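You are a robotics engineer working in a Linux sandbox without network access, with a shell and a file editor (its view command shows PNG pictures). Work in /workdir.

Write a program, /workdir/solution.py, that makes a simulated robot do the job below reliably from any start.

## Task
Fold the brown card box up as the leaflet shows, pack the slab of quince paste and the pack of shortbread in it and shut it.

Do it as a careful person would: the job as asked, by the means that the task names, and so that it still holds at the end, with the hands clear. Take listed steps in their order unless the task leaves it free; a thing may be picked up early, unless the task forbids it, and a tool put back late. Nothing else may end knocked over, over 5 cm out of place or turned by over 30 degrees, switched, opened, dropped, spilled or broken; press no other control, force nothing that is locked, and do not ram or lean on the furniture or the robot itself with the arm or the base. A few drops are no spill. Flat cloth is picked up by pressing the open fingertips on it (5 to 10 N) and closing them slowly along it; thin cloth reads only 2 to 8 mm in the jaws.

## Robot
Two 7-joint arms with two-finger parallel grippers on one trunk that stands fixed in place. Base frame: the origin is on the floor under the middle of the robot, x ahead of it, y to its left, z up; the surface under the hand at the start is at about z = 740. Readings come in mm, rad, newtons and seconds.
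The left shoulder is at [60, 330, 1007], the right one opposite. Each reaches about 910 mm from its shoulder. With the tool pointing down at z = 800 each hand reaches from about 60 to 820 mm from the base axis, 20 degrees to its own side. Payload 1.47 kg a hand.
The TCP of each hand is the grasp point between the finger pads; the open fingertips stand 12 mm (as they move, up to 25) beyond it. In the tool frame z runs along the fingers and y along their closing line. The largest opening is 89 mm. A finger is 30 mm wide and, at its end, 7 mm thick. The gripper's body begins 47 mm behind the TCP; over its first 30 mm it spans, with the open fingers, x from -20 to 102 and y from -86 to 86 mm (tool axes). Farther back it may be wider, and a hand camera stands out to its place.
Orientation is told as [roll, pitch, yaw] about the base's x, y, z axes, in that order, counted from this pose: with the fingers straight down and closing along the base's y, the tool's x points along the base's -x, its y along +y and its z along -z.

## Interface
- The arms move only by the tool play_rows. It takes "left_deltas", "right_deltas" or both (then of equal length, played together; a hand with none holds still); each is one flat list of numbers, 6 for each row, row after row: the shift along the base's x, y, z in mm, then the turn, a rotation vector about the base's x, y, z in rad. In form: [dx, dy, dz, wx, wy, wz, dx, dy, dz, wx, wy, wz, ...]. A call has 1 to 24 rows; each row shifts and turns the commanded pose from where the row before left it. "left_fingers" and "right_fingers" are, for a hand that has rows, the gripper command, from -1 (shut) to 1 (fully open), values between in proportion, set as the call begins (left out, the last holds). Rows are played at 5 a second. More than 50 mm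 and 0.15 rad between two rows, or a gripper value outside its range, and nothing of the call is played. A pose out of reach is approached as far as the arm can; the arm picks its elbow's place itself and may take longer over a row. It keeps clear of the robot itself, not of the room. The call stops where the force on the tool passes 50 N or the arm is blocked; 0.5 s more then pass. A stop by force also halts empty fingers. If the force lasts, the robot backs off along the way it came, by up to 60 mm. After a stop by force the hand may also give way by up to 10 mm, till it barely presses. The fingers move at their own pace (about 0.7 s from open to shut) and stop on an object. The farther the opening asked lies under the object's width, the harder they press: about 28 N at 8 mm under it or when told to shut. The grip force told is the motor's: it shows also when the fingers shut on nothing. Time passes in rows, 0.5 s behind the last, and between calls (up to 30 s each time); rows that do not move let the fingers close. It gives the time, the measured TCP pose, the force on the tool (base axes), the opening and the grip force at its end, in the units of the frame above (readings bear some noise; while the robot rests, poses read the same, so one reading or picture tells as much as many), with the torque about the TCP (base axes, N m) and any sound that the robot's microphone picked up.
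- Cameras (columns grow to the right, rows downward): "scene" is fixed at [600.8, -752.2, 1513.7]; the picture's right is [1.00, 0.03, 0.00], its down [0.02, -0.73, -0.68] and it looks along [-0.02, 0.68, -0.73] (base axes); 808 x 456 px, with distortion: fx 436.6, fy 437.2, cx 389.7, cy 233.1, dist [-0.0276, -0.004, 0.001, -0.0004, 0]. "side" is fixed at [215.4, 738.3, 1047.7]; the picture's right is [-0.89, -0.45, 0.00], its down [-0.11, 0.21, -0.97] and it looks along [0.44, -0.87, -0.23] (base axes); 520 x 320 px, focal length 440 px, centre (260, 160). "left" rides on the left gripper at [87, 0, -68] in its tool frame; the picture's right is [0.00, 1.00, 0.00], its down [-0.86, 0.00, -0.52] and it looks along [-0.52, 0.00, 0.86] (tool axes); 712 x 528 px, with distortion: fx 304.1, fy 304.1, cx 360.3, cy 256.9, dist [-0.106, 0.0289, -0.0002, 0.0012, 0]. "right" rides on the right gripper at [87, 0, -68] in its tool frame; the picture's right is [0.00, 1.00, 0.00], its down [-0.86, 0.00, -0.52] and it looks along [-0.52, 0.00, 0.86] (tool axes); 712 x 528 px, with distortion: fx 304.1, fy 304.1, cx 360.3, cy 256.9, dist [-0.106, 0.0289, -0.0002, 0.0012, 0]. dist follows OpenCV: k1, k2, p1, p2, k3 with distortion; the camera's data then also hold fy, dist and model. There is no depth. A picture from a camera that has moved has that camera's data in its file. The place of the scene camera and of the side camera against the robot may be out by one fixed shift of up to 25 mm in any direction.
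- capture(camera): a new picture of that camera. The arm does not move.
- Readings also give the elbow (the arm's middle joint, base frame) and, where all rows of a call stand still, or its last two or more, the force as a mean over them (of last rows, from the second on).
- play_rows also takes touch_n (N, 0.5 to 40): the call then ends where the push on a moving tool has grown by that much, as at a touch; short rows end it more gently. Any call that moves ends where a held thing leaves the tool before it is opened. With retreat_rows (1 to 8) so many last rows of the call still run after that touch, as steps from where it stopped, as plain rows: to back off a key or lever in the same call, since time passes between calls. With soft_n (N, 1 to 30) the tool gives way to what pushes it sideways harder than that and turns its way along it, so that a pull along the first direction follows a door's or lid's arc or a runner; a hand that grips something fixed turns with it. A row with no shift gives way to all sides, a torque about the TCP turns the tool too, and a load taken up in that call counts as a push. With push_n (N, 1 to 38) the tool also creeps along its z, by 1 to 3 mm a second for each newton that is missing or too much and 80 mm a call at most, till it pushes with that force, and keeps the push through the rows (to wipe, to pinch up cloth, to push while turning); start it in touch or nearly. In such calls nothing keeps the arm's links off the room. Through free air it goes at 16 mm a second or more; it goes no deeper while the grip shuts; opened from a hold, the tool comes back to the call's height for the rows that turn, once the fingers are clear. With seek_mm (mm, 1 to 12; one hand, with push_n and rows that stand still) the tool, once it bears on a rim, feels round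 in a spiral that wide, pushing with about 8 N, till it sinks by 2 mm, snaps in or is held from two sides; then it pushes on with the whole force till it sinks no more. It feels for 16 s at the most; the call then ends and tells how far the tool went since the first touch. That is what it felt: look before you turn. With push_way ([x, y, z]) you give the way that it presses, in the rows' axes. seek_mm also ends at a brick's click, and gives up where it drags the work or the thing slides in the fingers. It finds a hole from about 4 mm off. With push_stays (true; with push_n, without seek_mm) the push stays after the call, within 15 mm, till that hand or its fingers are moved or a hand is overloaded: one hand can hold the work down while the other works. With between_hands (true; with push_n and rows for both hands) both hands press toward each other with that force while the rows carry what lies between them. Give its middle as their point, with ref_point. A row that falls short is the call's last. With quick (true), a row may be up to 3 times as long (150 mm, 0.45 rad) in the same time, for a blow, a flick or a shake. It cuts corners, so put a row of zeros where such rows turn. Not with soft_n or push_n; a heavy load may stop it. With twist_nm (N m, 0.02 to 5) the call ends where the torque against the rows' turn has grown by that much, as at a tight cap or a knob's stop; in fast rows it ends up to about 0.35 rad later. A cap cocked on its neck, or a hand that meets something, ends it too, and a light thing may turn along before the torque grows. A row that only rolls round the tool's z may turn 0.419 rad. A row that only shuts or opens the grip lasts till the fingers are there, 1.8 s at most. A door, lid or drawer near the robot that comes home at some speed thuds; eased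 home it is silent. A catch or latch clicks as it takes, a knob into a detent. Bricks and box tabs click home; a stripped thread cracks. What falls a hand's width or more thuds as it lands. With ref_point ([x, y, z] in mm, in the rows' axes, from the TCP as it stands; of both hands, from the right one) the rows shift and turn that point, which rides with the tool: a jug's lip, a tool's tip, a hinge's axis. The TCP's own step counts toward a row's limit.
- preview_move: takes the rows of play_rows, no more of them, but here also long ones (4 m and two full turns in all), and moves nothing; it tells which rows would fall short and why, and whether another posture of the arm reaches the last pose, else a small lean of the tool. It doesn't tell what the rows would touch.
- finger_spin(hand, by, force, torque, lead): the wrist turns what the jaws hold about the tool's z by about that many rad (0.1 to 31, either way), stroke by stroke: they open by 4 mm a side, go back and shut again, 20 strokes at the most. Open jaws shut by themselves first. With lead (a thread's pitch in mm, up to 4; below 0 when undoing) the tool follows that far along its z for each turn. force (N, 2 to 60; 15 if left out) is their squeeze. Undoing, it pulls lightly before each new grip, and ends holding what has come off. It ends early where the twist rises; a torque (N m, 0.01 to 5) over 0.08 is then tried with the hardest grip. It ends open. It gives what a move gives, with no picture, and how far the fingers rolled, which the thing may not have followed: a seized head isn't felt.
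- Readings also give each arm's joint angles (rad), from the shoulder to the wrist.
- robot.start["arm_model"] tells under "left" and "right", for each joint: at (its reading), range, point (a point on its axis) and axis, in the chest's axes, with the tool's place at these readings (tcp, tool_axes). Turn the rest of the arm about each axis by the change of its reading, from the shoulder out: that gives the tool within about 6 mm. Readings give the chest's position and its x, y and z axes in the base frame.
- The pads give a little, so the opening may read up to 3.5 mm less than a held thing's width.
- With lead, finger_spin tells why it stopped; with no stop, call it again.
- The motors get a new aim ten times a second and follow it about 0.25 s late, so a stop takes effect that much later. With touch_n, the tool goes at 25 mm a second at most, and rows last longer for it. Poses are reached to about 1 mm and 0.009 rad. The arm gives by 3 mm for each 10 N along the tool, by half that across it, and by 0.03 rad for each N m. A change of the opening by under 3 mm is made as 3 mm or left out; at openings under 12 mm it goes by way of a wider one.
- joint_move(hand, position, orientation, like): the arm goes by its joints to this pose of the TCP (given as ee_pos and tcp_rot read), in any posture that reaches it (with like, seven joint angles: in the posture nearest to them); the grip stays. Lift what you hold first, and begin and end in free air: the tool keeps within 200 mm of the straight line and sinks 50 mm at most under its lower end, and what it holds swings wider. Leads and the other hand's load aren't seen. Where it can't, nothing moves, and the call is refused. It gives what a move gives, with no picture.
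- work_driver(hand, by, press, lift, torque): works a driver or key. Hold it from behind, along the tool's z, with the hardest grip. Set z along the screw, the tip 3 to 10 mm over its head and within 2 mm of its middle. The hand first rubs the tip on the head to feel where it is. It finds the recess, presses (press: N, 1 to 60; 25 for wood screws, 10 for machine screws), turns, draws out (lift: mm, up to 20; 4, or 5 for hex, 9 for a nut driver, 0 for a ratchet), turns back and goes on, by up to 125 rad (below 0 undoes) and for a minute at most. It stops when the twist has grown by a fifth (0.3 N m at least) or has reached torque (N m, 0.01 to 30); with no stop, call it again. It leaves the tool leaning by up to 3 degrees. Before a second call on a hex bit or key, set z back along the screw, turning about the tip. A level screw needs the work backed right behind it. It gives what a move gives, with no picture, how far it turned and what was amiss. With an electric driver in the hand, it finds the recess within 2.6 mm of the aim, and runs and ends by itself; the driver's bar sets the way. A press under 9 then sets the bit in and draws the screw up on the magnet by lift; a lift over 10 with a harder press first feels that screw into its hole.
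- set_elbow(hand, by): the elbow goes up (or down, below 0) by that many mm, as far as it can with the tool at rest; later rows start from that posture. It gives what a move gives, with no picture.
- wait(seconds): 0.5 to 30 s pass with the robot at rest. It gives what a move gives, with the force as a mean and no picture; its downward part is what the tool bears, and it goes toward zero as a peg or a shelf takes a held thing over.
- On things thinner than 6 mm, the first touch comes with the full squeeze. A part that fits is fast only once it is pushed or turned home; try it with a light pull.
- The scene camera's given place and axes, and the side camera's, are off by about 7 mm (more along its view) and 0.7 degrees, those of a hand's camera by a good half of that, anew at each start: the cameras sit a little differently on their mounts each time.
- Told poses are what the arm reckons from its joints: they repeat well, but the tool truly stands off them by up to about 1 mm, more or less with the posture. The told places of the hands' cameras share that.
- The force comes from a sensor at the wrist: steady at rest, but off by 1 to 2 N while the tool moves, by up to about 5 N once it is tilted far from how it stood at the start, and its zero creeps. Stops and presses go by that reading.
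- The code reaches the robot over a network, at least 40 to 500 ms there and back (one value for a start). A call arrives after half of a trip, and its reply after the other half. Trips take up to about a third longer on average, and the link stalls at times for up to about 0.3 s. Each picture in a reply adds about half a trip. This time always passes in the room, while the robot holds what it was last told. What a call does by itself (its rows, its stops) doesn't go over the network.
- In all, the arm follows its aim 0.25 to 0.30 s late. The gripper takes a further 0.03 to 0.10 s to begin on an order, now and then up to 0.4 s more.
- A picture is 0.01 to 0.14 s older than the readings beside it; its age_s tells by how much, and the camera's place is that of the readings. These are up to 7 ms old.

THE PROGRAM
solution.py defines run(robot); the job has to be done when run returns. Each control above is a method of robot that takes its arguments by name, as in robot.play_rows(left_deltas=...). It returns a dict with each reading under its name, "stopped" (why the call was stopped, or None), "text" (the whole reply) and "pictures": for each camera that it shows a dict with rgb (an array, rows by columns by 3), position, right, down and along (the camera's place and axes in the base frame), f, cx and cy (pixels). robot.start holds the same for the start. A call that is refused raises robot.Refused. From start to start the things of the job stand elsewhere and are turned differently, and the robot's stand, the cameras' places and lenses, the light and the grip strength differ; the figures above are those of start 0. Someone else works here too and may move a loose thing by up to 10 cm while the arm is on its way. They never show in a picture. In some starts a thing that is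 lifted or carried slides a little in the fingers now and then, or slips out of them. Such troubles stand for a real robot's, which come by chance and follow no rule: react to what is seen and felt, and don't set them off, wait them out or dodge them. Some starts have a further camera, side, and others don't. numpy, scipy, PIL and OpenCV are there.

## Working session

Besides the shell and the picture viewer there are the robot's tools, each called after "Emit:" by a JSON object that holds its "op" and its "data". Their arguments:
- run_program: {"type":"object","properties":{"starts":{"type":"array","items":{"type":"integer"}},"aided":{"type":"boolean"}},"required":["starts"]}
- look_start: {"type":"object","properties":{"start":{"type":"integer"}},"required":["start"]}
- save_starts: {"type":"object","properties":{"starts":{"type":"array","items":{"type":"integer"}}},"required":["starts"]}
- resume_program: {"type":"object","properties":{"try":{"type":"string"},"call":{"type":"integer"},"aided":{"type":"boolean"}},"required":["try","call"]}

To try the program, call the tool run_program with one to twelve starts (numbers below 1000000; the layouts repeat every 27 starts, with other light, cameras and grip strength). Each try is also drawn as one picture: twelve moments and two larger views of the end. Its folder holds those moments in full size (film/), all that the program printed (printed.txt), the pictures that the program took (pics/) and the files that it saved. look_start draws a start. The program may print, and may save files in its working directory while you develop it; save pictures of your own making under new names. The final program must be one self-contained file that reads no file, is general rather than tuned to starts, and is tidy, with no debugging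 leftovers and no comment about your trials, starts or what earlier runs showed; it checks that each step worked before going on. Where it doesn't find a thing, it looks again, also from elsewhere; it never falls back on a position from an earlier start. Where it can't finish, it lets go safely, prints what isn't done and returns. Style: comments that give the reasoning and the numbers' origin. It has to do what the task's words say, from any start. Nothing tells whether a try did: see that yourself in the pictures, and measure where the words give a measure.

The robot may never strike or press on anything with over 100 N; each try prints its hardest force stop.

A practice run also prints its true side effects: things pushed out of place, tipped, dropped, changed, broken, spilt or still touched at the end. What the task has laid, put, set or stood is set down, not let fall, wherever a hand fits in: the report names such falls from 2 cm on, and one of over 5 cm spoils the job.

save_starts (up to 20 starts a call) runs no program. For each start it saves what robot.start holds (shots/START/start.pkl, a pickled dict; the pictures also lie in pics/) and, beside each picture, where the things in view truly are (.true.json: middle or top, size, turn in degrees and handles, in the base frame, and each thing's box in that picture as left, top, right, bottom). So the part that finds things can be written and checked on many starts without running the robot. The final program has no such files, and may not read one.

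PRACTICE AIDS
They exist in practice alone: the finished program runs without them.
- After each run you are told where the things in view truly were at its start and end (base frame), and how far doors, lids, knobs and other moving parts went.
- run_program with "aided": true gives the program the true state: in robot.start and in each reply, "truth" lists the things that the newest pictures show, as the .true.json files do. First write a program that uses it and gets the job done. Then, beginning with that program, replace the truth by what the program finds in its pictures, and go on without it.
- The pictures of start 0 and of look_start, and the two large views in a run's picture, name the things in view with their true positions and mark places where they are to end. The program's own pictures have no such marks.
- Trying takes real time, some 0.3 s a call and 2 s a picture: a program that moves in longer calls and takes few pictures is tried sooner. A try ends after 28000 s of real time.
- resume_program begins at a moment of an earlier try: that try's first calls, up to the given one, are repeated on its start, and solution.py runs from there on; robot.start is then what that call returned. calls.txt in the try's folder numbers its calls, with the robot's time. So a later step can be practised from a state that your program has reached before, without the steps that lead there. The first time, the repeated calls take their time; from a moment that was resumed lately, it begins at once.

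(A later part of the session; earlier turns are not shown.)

```bash
cd /workdir; cat p2.py
```

```text
# ------------------------------------------------------------------------------------------------
# The things. Box axes: origin under the middle of the base, u across the blank and away from the
# robot, v along it towards the lid, z up. The sizes are measured from pictures of the flat blank.

CARD = 3.0              # thickness
HALF = 86.6             # from the middle of the base to its four creases
WALL = 54.9             # height of the walls between creases
RIM = WALL + CARD       # height of the folded front wall's top
EAR_HINGE = 83.2        # v of the creases between the sides and their ears
LID_HALF = 82.0         # u of the wings' creases
LID = 163.1             # from the lid's crease to the flap's
LID_END = HALF + WALL + LID
WING, FLAP = 46.7, 46.7
INNER_HINGE, INNER_END = 148.6, 201.2   # -v of the inner wall's crease and of its edge
SLAB = vec(125.0, 52.0, 17.0)           # both goods


def both_sides(half):
    return half + [(-u, v) for u, v in half[::-1]]


def make_panels():
    """name: (parent, point on the crease, way out from the crease, outline), all as it lies flat."""
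    top = HALF + WALL
    panels = {
        'base': (None, (0, 0), (0, 1), both_sides([(HALF, -HALF), (HALF, HALF)])),
        'front': ('base', (0, -HALF), (0, -1), both_sides([(HALF, -top), (HALF, -HALF)])),
        'top': ('front', (0, -top), (0, -1), both_sides([(83.6, -INNER_HINGE), (83.6, -top)])),
        'inner': ('top', (0, -INNER_HINGE), (0, -1), both_sides([(80.5, -INNER_END), (83.6, -INNER_HINGE)])),
        'back': ('base', (0, HALF), (0, 1), both_sides([(HALF, HALF), (HALF, top)])),
        'lid': ('back', (0, top), (0, 1), both_sides([(83.1, top), (83.1, LID_END)])),
        'flap': ('lid', (0, LID_END), (0, 1), both_sides([(77.3, LID_END), (65.2, LID_END + FLAP)])),
    }
    side = vec((HALF, -EAR_HINGE), (top, -EAR_HINGE), (top, EAR_HINGE), (HALF, EAR_HINGE))
    ear = vec((89, EAR_HINGE), (139.5, EAR_HINGE), (139.5, 123), (129.4, 143), (89, 143))
    wing = vec((0, 146), (10, 150.2), (26, 163.8), (39, 184), (WING, 200.4), (WING, 279.8), (0, 298.4)) + (LID_HALF, 0)
    tab = vec((27, -INNER_END), (60, -INNER_END), (60, -204), (27, -204))
    for su in (-1, 1):
        panels['side', su] = ('base', (su * HALF, 0), (su, 0), side * (su, 1))
        panels['wing', su] = ('lid', (su * LID_HALF, 0), (su, 0), wing * (su, 1))
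        panels['tab', su] = ('inner', (0, -INNER_END), (0, -1), tab * (su, 1))
        for sv in (-1, 1):
            panels['ear', su, sv] = (('side', su), (0, sv * EAR_HINGE), (0, sv), ear * (su, sv))
    return {name: (parent, vec(*at, 0), vec(*out, 0), np.c_[outline, np.zeros(len(outline))])
            for name, (parent, at, out, outline) in panels.items()}


def rim_of(outline, spacing=5.0):
    """Points along a panel's edges on both of its faces, and the way the edge runs at each."""
    points, ways = [], []
    for start, end in zip(outline, np.roll(outline, -1, 0)):
        way, length = unit(end - start), np.linalg.norm(end - start)
        for along in np.linspace(3, length - 3, max(1, int(length / spacing))):
            points += [start + along * way + face * CARD / 2 * UP for face in (-1, 1)]
            ways += [way, way]
    return np.array(points), np.array(ways)


PANELS = make_panels()
RIMS = {name: rim_of(panel[3]) for name, panel in PANELS.items()}


class Box:
    """Where the box lies and how far each crease is folded.

    The blank is the same on both sides of its long axis. So where the lid points to the robot's
    right, the box axes are simply mirrored (`mirror` is -1) and the hands swap their parts.
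    """

    def __init__(self, place=(0.0, 0.0, 0.0), mirror=1.0):
        self.place = vec(*place)    # x, y, yaw
        self.mirror = mirror
        self.folds = dict.fromkeys(PANELS, 0.0)

    def is_flat(self):
        return not any(self.folds.values())

    def axes(self):
        return turn(self.place[2]) * (1.0, self.mirror, 1.0)

    def world(self, points):
        return np.asarray(points, float) @ self.axes().T + (*self.place[:2], TABLE)

    def local(self, place):
        """A level place in box axes."""
        return (place[:2] - self.place[:2]) @ self.axes()[:2, :2]

    def covers(self, place, margin=0.0):
        """Whether a level place is within the tray or on the open lid, or within `margin` of them."""
        u, v = self.local(place)
        return abs(u) < HALF + margin and -HALF - margin < v < LID_END + margin

    def pose(self, point, spin, lean=(0.0, 0.0), width=0.0, offset=(0.0, 0.0)):
        """As hand_pose, with everything given in box axes."""
        pose = hand_pose(point, spin, lean, width, offset)
        return np.r_[self.world(pose[:3]), self.mirror * spin + self.place[2], self.axes()[:2, :2] @ pose[4:]]

    def frames(self):
        """For each panel the rotation and shift that take its flat mid-plane to the robot's axes."""
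        frames = {None: (self.axes(), self.world(CARD / 2 * UP))}
        for name, (parent, at, out, _) in PANELS.items():
            rotation, shift = frames[parent]
            fold = turn(self.folds[name], np.cross(out, UP))
            frames[name] = (rotation @ fold, shift + rotation @ (at - fold @ at))
        del frames[None]
        return frames

    def outlines(self):
        return [PANELS[name][3] @ rotation.T + shift for name, (rotation, shift) in self.frames().items()]

    def rim(self):
        frames = self.frames().items()
        return (np.vstack([RIMS[name][0] @ rotation.T + shift for name, (rotation, shift) in frames]),
                np.vstack([RIMS[name][1] @ rotation.T for name, (rotation, _) in frames]))

    def in_line(self, eye, points, beyond=np.inf):
        """Which of the rays from the eye through these points meet card, short of `beyond` times their length."""
        meets = np.zeros(len(points), bool)
        for name, (rotation, shift) in self.frames().items():
            outline = PANELS[name][3]
            start, rays = (eye - shift) @ rotation, (points - eye) @ rotation
            inwards = np.cross(UP, np.roll(outline, -1, 0) - outline)
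            inwards *= np.sign(inwards[0] @ (outline[2] - outline[0]))
            for face in (-CARD / 2, CARD / 2):
                reach = (face - start[2]) / (rays[:, 2] + 1e-9)
                inside = (start + reach[:, None] * rays) @ inwards.T >= (outline * inwards).sum(1)
                meets |= inside.all(1) & (reach > 0) & (reach < beyond)
        return meets


# How the goods look from above: rectangles (half length, half width) one over the other, each with
# its colour as told under "Seeing". Both have a white sleeve; the shortbread's has a framed label.
QUINCE = [((62.5, 26), (0.7, 0.1, -1.1)), ((31.5, 26), (-0.04, 0.2, -0.05))]
SHORTBREAD = [((62.5, 26), (-0.01, 0.09, 0.02)), ((31.5, 26), (-0.03, 0.19, 0.0)), ((30.5, 22.5), (0.06, 0.02, -0.15)),
              ((29.2, 21.2), (0.18, 0.03, -0.42)), ((27.7, 19.7), (0.09, 0.02, -0.24))]


class Slab:
    """One of the goods: its name, its place (x, y, yaw) and the height of what it lies on."""

    def __init__(self, name, looks):
        self.name, self.looks = name, looks
        self.place = None
        self.floor = 0.0

    def top(self):
        return TABLE + self.floor + SLAB[2]

    def point(self, height, along=0.0):
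        return np.r_[self.place[:2] + along * polar(self.place[2]), TABLE + self.floor + height]

    def outlines(self):
        corners = vec((1, 1, 0), (-1, 1, 0), (-1, -1, 0), (1, -1, 0)) * SLAB / 2
        return [corners @ turn(self.place[2]).T + self.point(SLAB[2])]
```

```bash
cd /workdir; cat p3.py
```

```text
# ------------------------------------------------------------------------------------------------
# Seeing. Colours are logarithms (red over green, blue over green, green) less those of the table,
# which takes out each camera's cast and the light's strength.

CELL = 4.0                                  # the table is mapped from above in cells of this size
MAP_X, MAP_Y = np.meshgrid(np.arange(200, 1050, CELL), np.arange(-850, 850, CELL), indexing='ij')
FLUTE = 7.7                                 # pitch of the flutes that show in the card's cut edges
WARMTH = vec(1.0, 0.35, 0.0)                # 0 on the table, in its shadows too, and 0.13 on card


def painted(outlines):
    """The map's cells that these outlines cover."""
    mask = np.zeros(MAP_X.shape, np.uint8)
    for outline in outlines:
        cells = (outline[:, 1::-1] - (MAP_Y[0, 0], MAP_X[0, 0])) / CELL
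        cv2.fillConvexPoly(mask, np.round(cells * 16).astype(np.int32), 1, cv2.LINE_8, 4)
    return mask > 0


def distance_to(mask):
    return CELL * cv2.distanceTransform((~mask).astype(np.uint8), cv2.DIST_L2, 5)


def is_table(colours):
    return (abs(colours @ WARMTH) < 0.06) & (abs(colours[..., 1]) < 0.17) & (colours[..., 2] > -1.0)


def is_card(colours):
    return (colours @ WARMTH > 0.07) & (colours[..., 2] > -1.7)


def cardness(colours):
    """1 on card, -1 on the table, 0 on anything else."""
    return (is_card(colours) * 1.0 - is_table(colours))[..., None]


def toned(colours):
    """Colours weighted so that hue counts most, and neither glare nor deep shade outweighs the rest."""
    return np.nan_to_num(np.clip(colours, (-0.15, -0.15, -0.9), (0.3, 0.3, 0.3)) * (3.0, 3.0, 1.0))


def grid(halves, cell):
    """Level points, `cell` apart, out to these distances along x and y."""
    x, y = np.meshgrid(*[cell * np.arange(-(half // cell), half // cell + 1) for half in halves], indexing='ij')
    return np.dstack([x, y, np.zeros(x.shape)])


def box_pattern(box):
    """The box from above: 1 in a band inside its outline, -1 in a band outside."""
    upright = Box()
    upright.folds = box.folds
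    points = grid((170, 380), CELL) + TABLE * UP
    card = upright.in_line(1e5 * UP, points.reshape(-1, 3)).reshape(points.shape[:2])
    card = cv2.morphologyEx(card.astype(np.uint8), cv2.MORPH_CLOSE, np.ones((3, 3))) > 0
    return (np.where(card, 1.0, -1.0) * (distance_to(card) + distance_to(~card) <= 24))[..., None]


def slab_pattern(slab, cell):
    """A slab from above, with 7 mm of the shaded table or card round it."""
    points = abs(grid(SLAB[:2] / 2 + 7, cell)[..., :2])
    pattern = vec(0.03, -0.03, -0.3) if slab.floor == 0 else vec(0.12, 0.03, -0.8)
    for halves, colour in slab.looks:
        share = np.clip((halves - points) / cell + 0.5, 0, 1).prod(2)[..., None]
        pattern = (1 - share) * pattern + share * colour
    return toned(pattern)


class Camera:
    """What is learnt about a hand's camera: how it sits off its told place, and the table's colour."""

    def __init__(self):
        self.mount = np.zeros(6)    # shift in mm and turn in degrees, in its own axes
        self.table = np.zeros(3)


class Picture:
    def __init__(self, data, camera):
        self.data, self.camera = data, camera
        logs = np.log(cv2.GaussianBlur(data['rgb'].astype(np.float32), (0, 0), 0.7) + 8)
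        self.logs = np.dstack([logs[..., 0] - logs[..., 1], logs[..., 2] - logs[..., 1], logs[..., 1]])

    def frame(self):
        axes = np.array([self.data[key] for key in ('right', 'down', 'along')], float).T
        return self.data['position'] + axes @ self.camera.mount[:3], axes @ turn(1.0, self.camera.mount[3:])

    def pixels(self, points):
        eye, axes = self.frame()
        seen = (points - eye) @ axes
        depth = np.maximum(seen[..., 2], 1e-3)
        x, y = np.clip(seen[..., 0] / depth, -3, 3), np.clip(seen[..., 1] / depth, -3, 3)
        k1, k2, p1, p2, k3 = self.data.get('dist', np.zeros(5))
        r = x * x + y * y
        gain = 1 + r * (k1 + r * (k2 + r * k3))
        x, y = x * gain + 2 * p1 * x * y + p2 * (r + 2 * x * x), y * gain + p1 * (r + 2 * y * y) + 2 * p2 * x * y
        return np.stack([self.data['cx'] + self.data['f'] * x, self.data['cy'] + self.data.get('fy', self.data['f']) * y], -1)

    def colours(self, pixels):
        """The colours at a table of pixels; NaN outside the picture."""
        logs = cv2.remap(self.logs, pixels.astype(np.float32), None, cv2.INTER_LINEAR, borderValue=(np.nan,) * 3)
        return logs - self.camera.table

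    def from_above(self, height):
        return self.colours(self.pixels(np.dstack([MAP_X, MAP_Y, np.full(MAP_X.shape, TABLE + height)])))

    def learn_table(self):
        """The table is the yellower half of what lies straight under the outlook."""
        middle = self.from_above(0)[(MAP_X > 500) & (MAP_X < 750) & (abs(MAP_Y) < 550)] + self.camera.table
        middle = middle[middle[:, 1] < -0.12]
        yellow = middle[:, 2] - 4 * middle[:, 0]
        self.camera.table = np.median(middle[yellow > np.median(yellow)], 0)

    def match(self, pattern, feature, cell, centre, span, yaws):
        """Best correlation of a level pattern within `span` of a point, and its place (x, y, yaw)."""
        points = grid(span + cell * (np.array(pattern.shape[:2]) // 2), cell)
        results = []
        for yaw in yaws:
            view = feature(self.colours(self.pixels(centre + points @ turn(yaw).T)))
            scores = cv2.matchTemplate(view.astype(np.float32), pattern.astype(np.float32), cv2.TM_CCOEFF_NORMED)
            best = np.unravel_index(scores.argmax(), scores.shape)
            spot = centre + turn(yaw) @ points[tuple(np.add(best, np.array(pattern.shape[:2]) // 2))]
            results.append((float(scores[best]), np.r_[spot[:2], yaw]))
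        return max(results, key=lambda result: result[0])

    def find_slab(self, slab, centre, span):
        """Search coarsely, then finely. Returns the correlation, or 0 if the hues are wrong, and the place."""
        place = np.r_[centre, 0.0]
        for cell, turns in ((CELL, np.arange(0, 180, 7.5)), (2.0, np.arange(-6, 7, 1.5)), (1.0, np.arange(-1.5, 2, 0.5))):
            pattern = slab_pattern(slab, cell)
            score, place = self.match(pattern, toned, cell, np.r_[place[:2], slab.top()], span, place[2] + turns)
            span = 2 * cell
        points = grid(SLAB[:2] / 2 + 7, cell) @ turn(place[2]).T + (*place[:2], slab.top())
        hues = (toned(self.colours(self.pixels(points))) - pattern)[7:-7, 7:-7, :2]
        return score * (np.median(np.linalg.norm(hues, axis=2)) < 0.42), place

    def flutes(self, box, name):
        """Contrast of the row of flutes along where the model has this panel's outer edge."""
        corners = PANELS[name][3]
        corners = corners[abs(corners[:, 0]) == abs(corners[:, 0]).max()]
        edge = np.linspace(*corners, int(np.linalg.norm(corners[1] - corners[0]) / (FLUTE / 8)))[4:-4]
        rotation, shift = box.frames()[name]
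        light = self.colours(self.pixels(edge @ rotation.T + shift)[None])[0, :, 2]
        ripple = np.minimum(abs(light[4:-4] - (light[:-8] + light[8:]) / 2), 0.5)
        seen = np.isfinite(ripple) & (np.maximum(light[4:-4], light[8:]) > -1.3)
        return ripple[seen].sum() / max(seen.sum(), len(ripple) / 2)

    def find_edges(self, box, table_edge, reach):
        """Look for card's edge against the table within `reach` pixels of the model's outline.

        Returns the numbers of the rim's points that were found, their pixels and the outline's
        normals there, and how many points ought to have been found.
        """
        eye, _ = self.frame()
        points, ways = box.rim()
        outwards = np.cross(ways, points - eye)
        outwards /= np.linalg.norm(outwards, axis=1)[:, None]
        outwards[box.in_line(eye, points + 0.2 * outwards)] *= -1
        behind = eye + (points - eye) * (eye[2] - TABLE) / np.maximum(eye[2] - points[:, 2:], 1)
        at = self.pixels(points)
        good = (behind[:, 0] > table_edge + 4) & np.all((at > 8) & (at < vec(*self.logs.shape[1::-1]) - 8), 1)
        good &= np.linalg.norm(points - eye, axis=1) < 450 + (eye[2] - TABLE) / 2
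        for gap in (0.2, 3, 7):
            good &= ~box.in_line(eye, points + gap * outwards)
        numbers = np.flatnonzero(good)
        if len(numbers) == 0:
            return numbers, np.zeros((0, 2)), np.zeros((0, 2)), 0
        at = at[numbers]
        along = self.pixels(points[numbers] + ways[numbers]) - at
        along /= np.linalg.norm(along, axis=1)[:, None]
        normals = along[:, ::-1] * (1, -1)
        normals *= np.sign(((self.pixels(points[numbers] + outwards[numbers]) - at) * normals).sum(1))[:, None]

        offsets = np.arange(-reach - 5, reach + 6)
        lines = at[:, None] + offsets[:, None] * normals[:, None]
        profiles = np.mean([self.colours(lines + shift * along[:, None]) for shift in (-3, -1, 1, 3)], 0)
        means = (profiles[:, :-2] + profiles[:, 1:-1] + profiles[:, 2:]) / 3
        inside, outside = means[:, :-8], means[:, 8:]
        warmth = np.minimum(profiles @ WARMTH, 0.14)
        steps = (warmth[:, 3:-7] + warmth[:, 4:-6] - warmth[:, 6:-4] - warmth[:, 7:-3]) / 2
        steps = np.where(is_card(inside) & is_table(outside), steps, 0)
        best = steps.argmax(1)
        rows = np.arange(len(best))
        before, peak, after = (steps[rows, np.clip(best + k, 0, 2 * reach)] for k in (-1, 0, 1))
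        offsets = best - reach + (after - before) / (2 * (2 * peak - before - after) + 1e-9)
        found = peak > 0.04
        unhidden = np.nanmin(means[:, reach:reach + 9, 2], axis=1) > -1.7       # the hands are black
        return numbers[found], (at + offsets[:, None] * normals)[found], normals[found], int((unhidden | found).sum())


class Eyes:
    """The two hand cameras, and what they have shown of the table."""

    def __init__(self, rig):
        self.rig = rig
        self.cameras = {'left': Camera(), 'right': Camera()}
        self.table_edge = None      # its x; the edge runs along y
        self.bare = None            # the map's cells where nothing stands

    def take(self, arm):
        return Picture(self.rig.call('capture', camera=arm.name)['pictures'][arm.name], self.cameras[arm.name])

    def map_table(self, pictures):
        if self.table_edge is None:
            for picture in pictures:
                picture.learn_table()
        self.bare = np.any([is_table(picture.from_above(0)) for picture in pictures], 0)
        if self.table_edge is None:
            # The blank may hide much of the edge, so the nearer cells count.
            bare = cv2.morphologyEx(self.bare.astype(np.uint8), cv2.MORPH_OPEN, np.ones((7, 3)))[:, abs(MAP_Y[0]) < 600]
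            self.table_edge = np.percentile(MAP_X[bare.argmax(0)[bare.any(0)], 0], 25) - CELL / 2

    def fit(self, box, pictures, share, doubt=(4.0, 4.0, 1.5), mounts=False):
        """Move the model till its outline lies on the card's edges in the pictures.

        `doubt` is how far the box's place may be off. The bent creases are fitted too, and if asked
        the cameras' mounts. Returns False, and changes nothing, unless `share` of the outline is found.
        """
        folds = [name for name in PANELS if box.folds[name]]
        cameras = list(self.cameras.values()) if mounts else []
        start = np.r_[box.place, [box.folds[name] for name in folds], np.ravel([camera.mount for camera in cameras])]
        doubt = np.r_[doubt, [3.0] * len(folds), [4.0, 4.0, 4.0, 0.3, 0.3, 0.3] * len(cameras)]

        def misses(values):
            box.place = values[:3]
            box.folds.update(zip(folds, values[3:]))
            for camera, mount in zip(cameras, values[3 + len(folds):].reshape(-1, 6)):
                camera.mount = mount
            points = box.rim()[0]
            return np.concatenate([((picture.pixels(points[numbers]) - pixels) * normals).sum(1)
                                   for picture, (numbers, pixels, normals, _) in zip(pictures, edges)])

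        values = start
        for reach in (24, 14, 7, 4) if mounts else (14, 7, 4):
            edges = [picture.find_edges(box, self.table_edge, reach) for picture in pictures]
            slopes = np.array([misses(values + step) - misses(values - step) for step in np.diag(doubt / 20)]).T * 10
            miss, change, off = misses(values), np.zeros(len(values)), (values - start) / doubt
            for scale in np.geomspace(reach / 2, 1.0, 8):
                # Neighbouring points share their errors, so ten of them count as one with 1 pixel of doubt.
                weights = 0.1 / (1 + ((miss + slopes @ change) / scale) ** 2)
                change = -np.linalg.solve((slopes.T * weights) @ slopes + np.eye(len(values)), (slopes.T * weights) @ miss + off)
            values = values + change * doubt
            miss = misses(values)
        self.counts = (abs(miss) < 2.5).sum(), sum(edge[3] for edge in edges)
        if (abs(miss) < 2.5).sum() >= max(20, share * sum(edge[3] for edge in edges)):
            return True
        misses(start)
        return False

    def find_box(self, box, pictures):
        """Find the box in pictures from the outlook, wherever it lies."""
        flat = box.is_flat()
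        if not flat and self.fit(box, pictures, 0.5):
            return True
        yaws = np.arange(0, 360, 4) if flat else box.place[2] + 90 * (1 - box.mirror) + np.arange(-48, 49, 4)
        matches = [picture.match(box_pattern(box), cardness, CELL, vec(600, 0, TABLE + CARD), 400, yaws) for picture in pictures]
        x, y, yaw = max(matches, key=lambda match: match[0])[1]
        box.place, box.mirror = vec(x, y, wrapped(yaw, 180)), 1.0 if abs(wrapped(yaw)) < 90 else -1.0
        return self.fit(box, pictures, 0.7 if flat else 0.5, (15.0, 15.0, 4.0), mounts=flat)

    def find_slab(self, slab, pictures, centre, span, least=0.42):
        """Look for a slab within `span` of a place; its own place changes only if it is found."""
        score, place = max((picture.find_slab(slab, centre, span) for picture in pictures), key=lambda match: match[0])
        self.score = score
        if score > least:
            slab.place = place
        return score > least

    def measure_fold(self, box, name, picture, angles):
        """Try the angles for one crease, and keep the best. Returns it, or None if none fits.

        Sides, ears and wings are told by the flutes in their outer edge (contrast 0.25 to 0.5,
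        against 0.17 where there is no edge); the other panels by their outline.
        """
        before, fluted, scores = box.folds[name], not isinstance(name, str), []
        for box.folds[name] in angles:
            scores.append(picture.flutes(box, name) if fluted else len(picture.find_edges(box, self.table_edge, 2)[0]))
        scores = np.array(scores, float) - (0 if fluted else np.median(scores))
        self.score = scores.max()
        if scores.max() < (0.19 if fluted else 8):
            box.folds[name] = before
            return None
        weights = np.maximum(scores - 0.7 * scores.max(), 0) * (abs(angles - angles[scores.argmax()]) < 7)
        box.folds[name] = weights @ angles / weights.sum()
        return box.folds[name]
```

```bash
cd /workdir; sed -n 1,350p p4.py
```

```text
# ------------------------------------------------------------------------------------------------
# The job

DWELL = 12.0    # s. A crease keeps half of its fold at once, and somewhat more if held for this long:
KEEPS = 0.58
FORK = 43.0     # opening of a hand that stands astride a corner of the blank
HOLD = 36.0     # the holding hand's press: the table's grip then outweighs most of a folding push


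class Crease:
    """Hand poses round a level crease that lies on the table; `out` points along the flat panel."""

    def __init__(self, box, at, out, spin):
        self.box, self.at, self.out, self.spin = box, vec(*at, 0), vec(*out, 0), spin

    def outwards(self):
        return self.box.axes() @ self.out

    def pad(self, distance, height, lean=4.0, width=OPEN, which=1):
        """The tip of the outer pad (which=1) or of the inner one (-1), so far out and so high."""
        point = self.at + distance * self.out + height * UP
        return self.box.pose(point, self.spin, lean * self.out[:2], width, which * width / 2 * self.out[:2])

    def on_panel(self, angle, radius, lean, width, which=1, drop=0.0):
        """That pad's tip against its face of the panel, when the panel stands at `angle`."""
        distance, height = radius * polar(angle) + CARD / 2 * polar(angle - 90 * which)
        return self.pad(distance, height + CARD / 2 - drop, lean, width, which)


class Job:
    def __init__(self, robot):
        self.rig = Rig(robot)
        self.arms = self.rig.left, self.rig.right
        self.eyes = Eyes(self.rig)
        self.box = Box()
        self.goods = [Slab('slab of quince paste', QUINCE), Slab('pack of shortbread', SHORTBREAD)]
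        self.packed = []
        self.front_arm = self.lid_arm = None

    # --- looking --------------------------------------------------------------------------------

    def survey(self):
        """Find the box and the goods from above; what is not seen is sought from other places."""
        pictures = []
        for spot in ((520, 250), (600, 450), (470, 130)):
            self.rig.play({arm: arm.path(arm.raised(170), arm.outlook(*spot), step=40) for arm in self.arms})
            for arm in self.arms:
                pictures.append(self.eyes.take(arm))
                arm.keep_unwound()
            self.eyes.map_table(pictures)
            missing = [] if self.eyes.find_box(self.box, pictures) else ['box']
            missing += [slab.name for slab in self.goods if slab not in self.packed and not self.seek(slab, pictures)]
            if not missing:
                return
        raise Failed(f'the {missing[0]} is nowhere to be seen')

    def seek(self, slab, pictures):
        """Find a slab on the table or, if it has been dropped there, on the lid or in the tray."""
        slab.floor = 0.0
        found = self.eyes.find_slab(slab, pictures, vec(620, 0), 750, least=0.55)
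        if self.box.is_flat() or found and not self.box.covers(slab.place):
            return found
        slab.floor = CARD
        return self.eyes.find_slab(slab, pictures, self.box.world((0, 110, 0))[:2], 230) or found

    def look(self, arm, share=0.3):
        """Correct the box's place by a picture; False if the box is not where it was."""
        return self.eyes.fit(self.box, [self.eyes.take(arm)], share)

    def check_fold(self, arm, name, angles):
        """How far a crease stands folded, or None if it stands at none of these angles."""
        return self.eyes.measure_fold(self.box, name, self.eyes.take(arm), angles)

    # --- getting ready --------------------------------------------------------------------------

    def find_all(self):
        for arm in self.arms:
            arm.unwind()
        self.survey()
        self.front_arm, self.lid_arm = self.arms[::-1] if self.box.mirror > 0 else self.arms

    def work_place(self):
        """Near the edge, so that the far side is in reach and clear of the leaflet."""
        return vec(self.eyes.table_edge + np.clip(590 - self.eyes.table_edge, 65, 108), -120 * self.box.mirror, 0)

    def nearer_arm(self, slab):
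        return self.rig.left if slab.place[1] > self.box.place[1] + 74 * self.box.mirror else self.rig.right

    def slide_slab(self, arm, slab, target):
        """Drag a slab by its top: the pads grip it better than the table does."""
        lean = arm.lean_to_reach(slab.place)
        arm.travel(hand_pose(slab.point(110), 0, lean), 150, width=OPEN)
        if not self.approach(arm, slab, lambda height: hand_pose(slab.point(height), 0, lean), (90, 55)):
            return
        arm.move(arm.aim, width=0)
        arm.move(hand_pose(slab.point(SLAB[2] + 30), 0, lean), step=8)
        if arm.touch(hand_pose(slab.point(SLAB[2] - 5), 0, lean)):
            arm.load(6 * UP, rows=4)
            arm.push(-UP, 6, arm.path(shifted(arm.aim, np.r_[target - slab.place[:2], 0]), step=10))
            slab.place[:2] = target
        arm.let_off(60 * UP)

    def clear_the_way(self):
        """Slide each of the goods out of the ground that the blank and the fingers will sweep."""
        for _ in range(6):
            forks = [vec(*[(*(middle + along * out + across * out[::-1] * (1, -1)), 0) for along, across in ((0, 0), (30, 16), (30, -16))])
                     for middle, out in self.corners_to_push()]
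            stages = [Box(place, self.box.mirror) for place in np.linspace(self.box.place, self.work_place(), 12)]
            room = distance_to(painted([o for box in stages for o in box.outlines() + [box.world(fork) for fork in forks]]))
            in_the_way = [slab for slab in self.goods if room[painted(slab.outlines())].min() < 30]
            if not in_the_way:
                return
            slab = in_the_way[0]
            arm = self.nearer_arm(slab)
            free = self.eyes.bare | (distance_to(painted(slab.outlines())) < 25)
            radius = np.linalg.norm(SLAB[:2]) / 2
            fits = (room > radius + 40) & (distance_to(~free) > radius + 10)
            fits &= np.hypot(MAP_X - arm.shoulder[0], MAP_Y - arm.shoulder[1]) < 670
            fits &= (MAP_Y - slab.place[1]) * arm.side > -20
            if not fits.any():
                raise Failed(f'no free place for the {slab.name}')
            best = np.argmin(np.hypot(MAP_X - slab.place[0], MAP_Y - slab.place[1])[fits])
            self.slide_slab(arm, slab, vec(MAP_X[fits][best], MAP_Y[fits][best]))
            self.survey()
        raise Failed('the goods could not be moved clear of the blank')

    def corners_to_push(self):
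        """For the front hand and the lid hand: the corner to push the blank by, and the way out from it."""
        error = self.work_place() - self.box.place
        # How far each end must go across the blank. Pushing one end swings the other back by 0.4 of it.
        across = error[:2] @ polar(self.box.place[2] + error[2] / 2) - self.box.mirror * np.radians(error[2]) * vec(-175, 325)
        front, lid = np.where(across + 0.4 * across[::-1] > 0, -1, 1)
        return (vec(65 * front, -190.5), unit(vec(front, -1))), (vec(57 * lid, 339), unit(vec(lid, 1)))

    def corner_fork(self, arm, middle, out):
        """Poses for a hand whose two fingertips stand on the table astride a corner of the blank's end.

        One fingertip is at the side edge; the other stays 3 mm off the end, for squeezed card buckles.
        """
        su, sv = np.sign(out)
        lean = np.linalg.norm(arm.lean_to_reach(self.box.world((*(middle + 30 * out), 0))))
        lean = -1.2 * lean * su * out       # only along the fingers' width, so that both tips stay down

        def at(place, back=0.0, height=0.0):
            point = (*(middle + back * out), height)
            return Box(place, self.box.mirror).pose(point, 45 * su * sv, lean, FORK, -FINGER_WIDE / 2 * out)
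        return at

    def push_blank(self):
        """Push the blank along by two corners; fingertips on top of it would only slip."""
        start, target = self.box.place.copy(), self.work_place()
        error = target - start
        forks = {arm: self.corner_fork(arm, *corner) for arm, corner in zip((self.front_arm, self.lid_arm), self.corners_to_push())}
        if self.rig.play({arm: arm.path(at(start, 18, 200), at(start, 18, 40), at(start, 18, 26), step=35)
                          for arm, at in forks.items()}, dict.fromkeys(forks, FORK)):
            return
        if self.rig.play({arm: arm.path(at(start, 18, 9), step=4) for arm, at in forks.items()}, touch_n=4.0):
            return      # something has been put there meanwhile
        for arm, at in forks.items():
            arm.tare()
            # Just clear of the table. A corner may overhang it, and then the hand has nothing to touch.
            arm.move(shifted(arm.aim, 0.6 * UP) if arm.touch(at(start, 18, -3)) else at(start, 18, 1.3))
        count = int(max(np.linalg.norm(error[:2]) / 8, abs(error[2]) / 1.5)) + 2
        stages = [(start, back) for back in (12, 6, 0)] + [(place, 0) for place in np.linspace(start, target, count)]
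        stages += [(target, 0), (target, 5), (target, 10)]
        self.rig.play({arm: [arm.aim + at(*stage) - at(start, 18) for stage in stages] for arm, at in forks.items()},
                      touch_n=8.0)

    def place_blank(self):
        for slack in (1, 1, 1, 1.5, 2, 2.5):
            self.clear_the_way()
            if np.all(abs(self.work_place() - self.box.place) < slack * vec(6, 15, 2)):
                return
            self.push_blank()
            self.survey()
        raise Failed('the blank could not be slid to the work place')

    def calibrate(self):
        """Look at the blank from three sides with each hand; that shows how the cameras sit."""
        pictures = []
        for arm, other, views in ((self.lid_arm, self.front_arm, ((0, 90, 150, -90), (-10, 150, 200, 0), (0, 150, 120, 90))),
                                  (self.front_arm, self.lid_arm, ((0, -20, 120, 90), (-10, -30, 200, 0), (0, -30, 130, -90)))):
            self.park(other)
            for u, v, z, spin in views:
                arm.travel(self.box.pose((u, v, z), spin), 150, width=OPEN)
                pictures.append(self.eyes.take(arm))
        return self.eyes.fit(self.box, pictures, 0.85, (10.0, 10.0, 3.0), mounts=True)

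    def get_ready(self):
        for _ in range(3):
            self.place_blank()
            if self.calibrate():
                return
            self.survey()
        raise Failed('the blank could not be measured')

    def park(self, arm, spin=0.0):
        arm.travel(self.box.pose((-20, 450 if arm is self.lid_arm else -310, 200), spin), 170)

    # --- holding --------------------------------------------------------------------------------

    def hold(self, arm, v, lean, width=30.0, force=HOLD, level=None):
        """Press the card down at (0, v), leaning along v, away from where the other hand works."""
        if level is None:
            level = CARD + FINGER_WIDE / 2 * abs(polar(lean)[1])    # a leaning finger stands on its corner
        def at(height):
            return self.box.pose((0, v, level + height), 90 * np.sign(lean), (0, lean), width)
        for attempt in range(6):
            # From low down, the hand's shadow may hide the outline; so every second look is from higher up.
            arm.travel(at(200 if attempt % 2 else 90), 130, width=width)
            if self.look(arm, 0.5):
                break
            if attempt % 2:
                self.survey()
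                if self.box.is_flat():
                    self.get_ready()
                self.park(self.front_arm if arm is self.lid_arm else self.lid_arm)
        else:
            raise Failed('the box was lost from sight')
        arm.move(at(90), at(8), step=15)
        if not arm.touch(at(-8), 3.0):
            raise Failed('the box was not under the holding hand')
        arm.bear_down(force)

    def brace(self, holder, reaction):
        """Set the sideways force on the holding hand, so that a push does not shift the blank."""
        for _ in range(3):
            error = holder.force() - reaction
            if np.linalg.norm(error[:2]) < 2.5 and error[2] > 0.8 * holder.press:
                break
            aim = shifted(holder.aim, holder.compliance() @ (error * (1, 1, 0)))
            holder.attempt(*[aim] * 4, push_n=holder.press, push_way=[0.0, 0.0, -1.0], push_stays=True)

    # --- folding --------------------------------------------------------------------------------

    def meet_edge(self, arm, crease, length):
        """Set the outer pad down beside a flat panel and bring it up to the panel's edge."""
        arm.move(crease.pad(length + 7, 30), crease.pad(length + 7, 5), step=15, width=OPEN)
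        arm.touch(crease.pad(length + 7, -2), step=1)
        arm.push(-crease.outwards(), 4)

    def prise(self, arm, holder, crease, length, force, angle):
        """No finger gets under flat card: press a pad against its edge and lift it by friction."""
        out = crease.outwards()
        arm.travel(crease.pad(length + 7, 90), 110, width=OPEN)
        self.brace(holder, -7 * out)
        for _ in range(4):
            self.look(arm)
            self.meet_edge(arm, crease, length)
            arm.load(force * out, rows=5)
            arc = [shifted(arm.aim, length * ((polar(a)[0] - 1) * out + polar(a)[1] * UP)) for a in np.linspace(0, angle, 19)[1:]]
            arm.push(-out, force, arc)
            lifted = arm.force() @ out > 3
            arm.let_off(20 * out + (0 if lifted else 15) * UP)
            if lifted:
                self.brace(holder, -2 * out)
                return
            arm.move(crease.pad(length + 7, 90))
        raise Failed('a panel slipped off the pad each time')

    def scoop(self, arm, crease, length, width):
        """Slide a leaning finger along the table and in under the edge of a panel that has been prised."""
        arm.move(crease.pad(length + 12, 60, 35, width), step=12, width=width)
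        arm.move(crease.pad(length + 12, 12, 35, width), step=12)
        arm.move(crease.pad(length + 10, 5.5, 35, width), crease.pad(length - 9, 5.5, 35, width), step=4)

    def fold_up(self, arm, holder, name, crease, length, radius, force, over, least):
        """Fold a flat panel up, and on to `over` degrees, till it stays at `least` or more by itself."""
        width, lean = 35.0, 12.0

        def pad(distance, height):
            return crease.pad(distance, height, lean, width)

        def on_panel(angle):
            return crease.on_panel(angle, radius, lean * np.clip((over - angle) / (over - 90), 0, 1), width)

        stands = None
        for _ in range(3):
            if stands is None:
                if self.box.folds[name] < 10:
                    self.prise(arm, holder, crease, length, force, 40)
                self.box.folds[name] = 19.0
                self.look(arm)
                arm.move(pad(length + 10, 45), pad(length + 10, 30), step=10, width=width)
                arm.move(pad(length + 8, 3), step=10)
                # The edge now stands clear of the table and rides up the pad, till the tip is behind the panel.
                arm.move(*[crease.on_panel(a, length - 2, lean, width, drop=9) for a in range(14, 47, 4)],
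                         pad(0.43 * length, 0.58 * length), pad(0.25 * length, radius - 2), on_panel(90), step=7)
            else:
                astride = length * polar(stands)[0] + 10
                arm.move(pad(astride, length + 20), pad(astride, radius), on_panel(90), step=7)
                over += 4
            arm.move(*[on_panel(a) for a in np.linspace(90, over, 9)], step=7)
            arm.move(*[shifted(arm.aim, (on_panel(over) - arm.pose())[:3])] * 2)   # make up what the arm gives
            self.rig.wait(DWELL)
            arm.reckon_aim()
            arm.move(*[crease.on_panel(a, radius, 0, width) for a in np.linspace(over, 85, 7)],
                     crease.pad(20, radius, 0, width), step=8)
            arm.move(crease.pad(20, 110, 0, width), step=15)
            self.box.folds[name] = KEEPS * over
            stands = self.check_fold(arm, name, np.arange(40, 116, 0.75))
            if stands is None:
                self.box.folds[name] = 0.0
            elif stands >= least:
                return
        raise Failed('a panel would not stay folded')

    def fold_sides(self):
        self.park(self.front_arm, -90)
        self.hold(self.lid_arm, 45, 25)
        for su in (1, -1):
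            # Beyond 142 degrees the ears would be bent back by the panels that still lie flat.
            crease = Crease(self.box, (su * HALF, -45), (su, 0), -90)
            self.fold_up(self.front_arm, self.lid_arm, ('side', su), crease, WALL, 42, 15, over=141, least=74)
        self.lid_arm.let_off(90 * UP)

    def fold_ear(self, su, sv, over):
        """Turn an ear with the nearly shut fingers as a fork: a push would only bend the side over."""
        arm = self.front_arm

        def at(angle, height=28):
            along, across = 38 * polar(angle)
            return self.box.pose((su * (HALF - across), sv * (EAR_HINGE + along), height), su * sv * (angle - 90))

        stands = 0.0
        for _ in range(3):
            arm.travel(at(stands, 95), 95, width=45)
            self.look(arm)
            arm.move(at(stands), step=15)
            arm.move(at(stands), width=9)
            arm.move(*[at(a) for a in np.linspace(stands, over, 22)])
            self.rig.wait(DWELL)
            arm.move(*[at(a) for a in np.linspace(over, 85, 9)])
            arm.move(at(85), at(85), at(85, 95), step=20, width=25)
            self.box.folds['ear', su, sv] = 86.0
            stands = self.check_fold(arm, ('ear', su, sv), np.arange(30, 116, 1.0)) or 0.0
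            self.box.folds['ear', su, sv] = stands
            if stands > 75:
                return
        raise Failed('an ear would not stay folded in')

    def fold_ears(self):
        self.hold(self.lid_arm, 235, 25, force=25)
        for su, sv, over in ((-1, -1, 150), (1, -1, 150), (1, 1, 156), (-1, 1, 156)):
            self.fold_ear(su, sv, over)
        self.park(self.front_arm)
        self.lid_arm.let_off(90 * UP)

    def raise_front(self, crease):
        """Stand the front wall up, with the wall top and the inner wall above it."""
```

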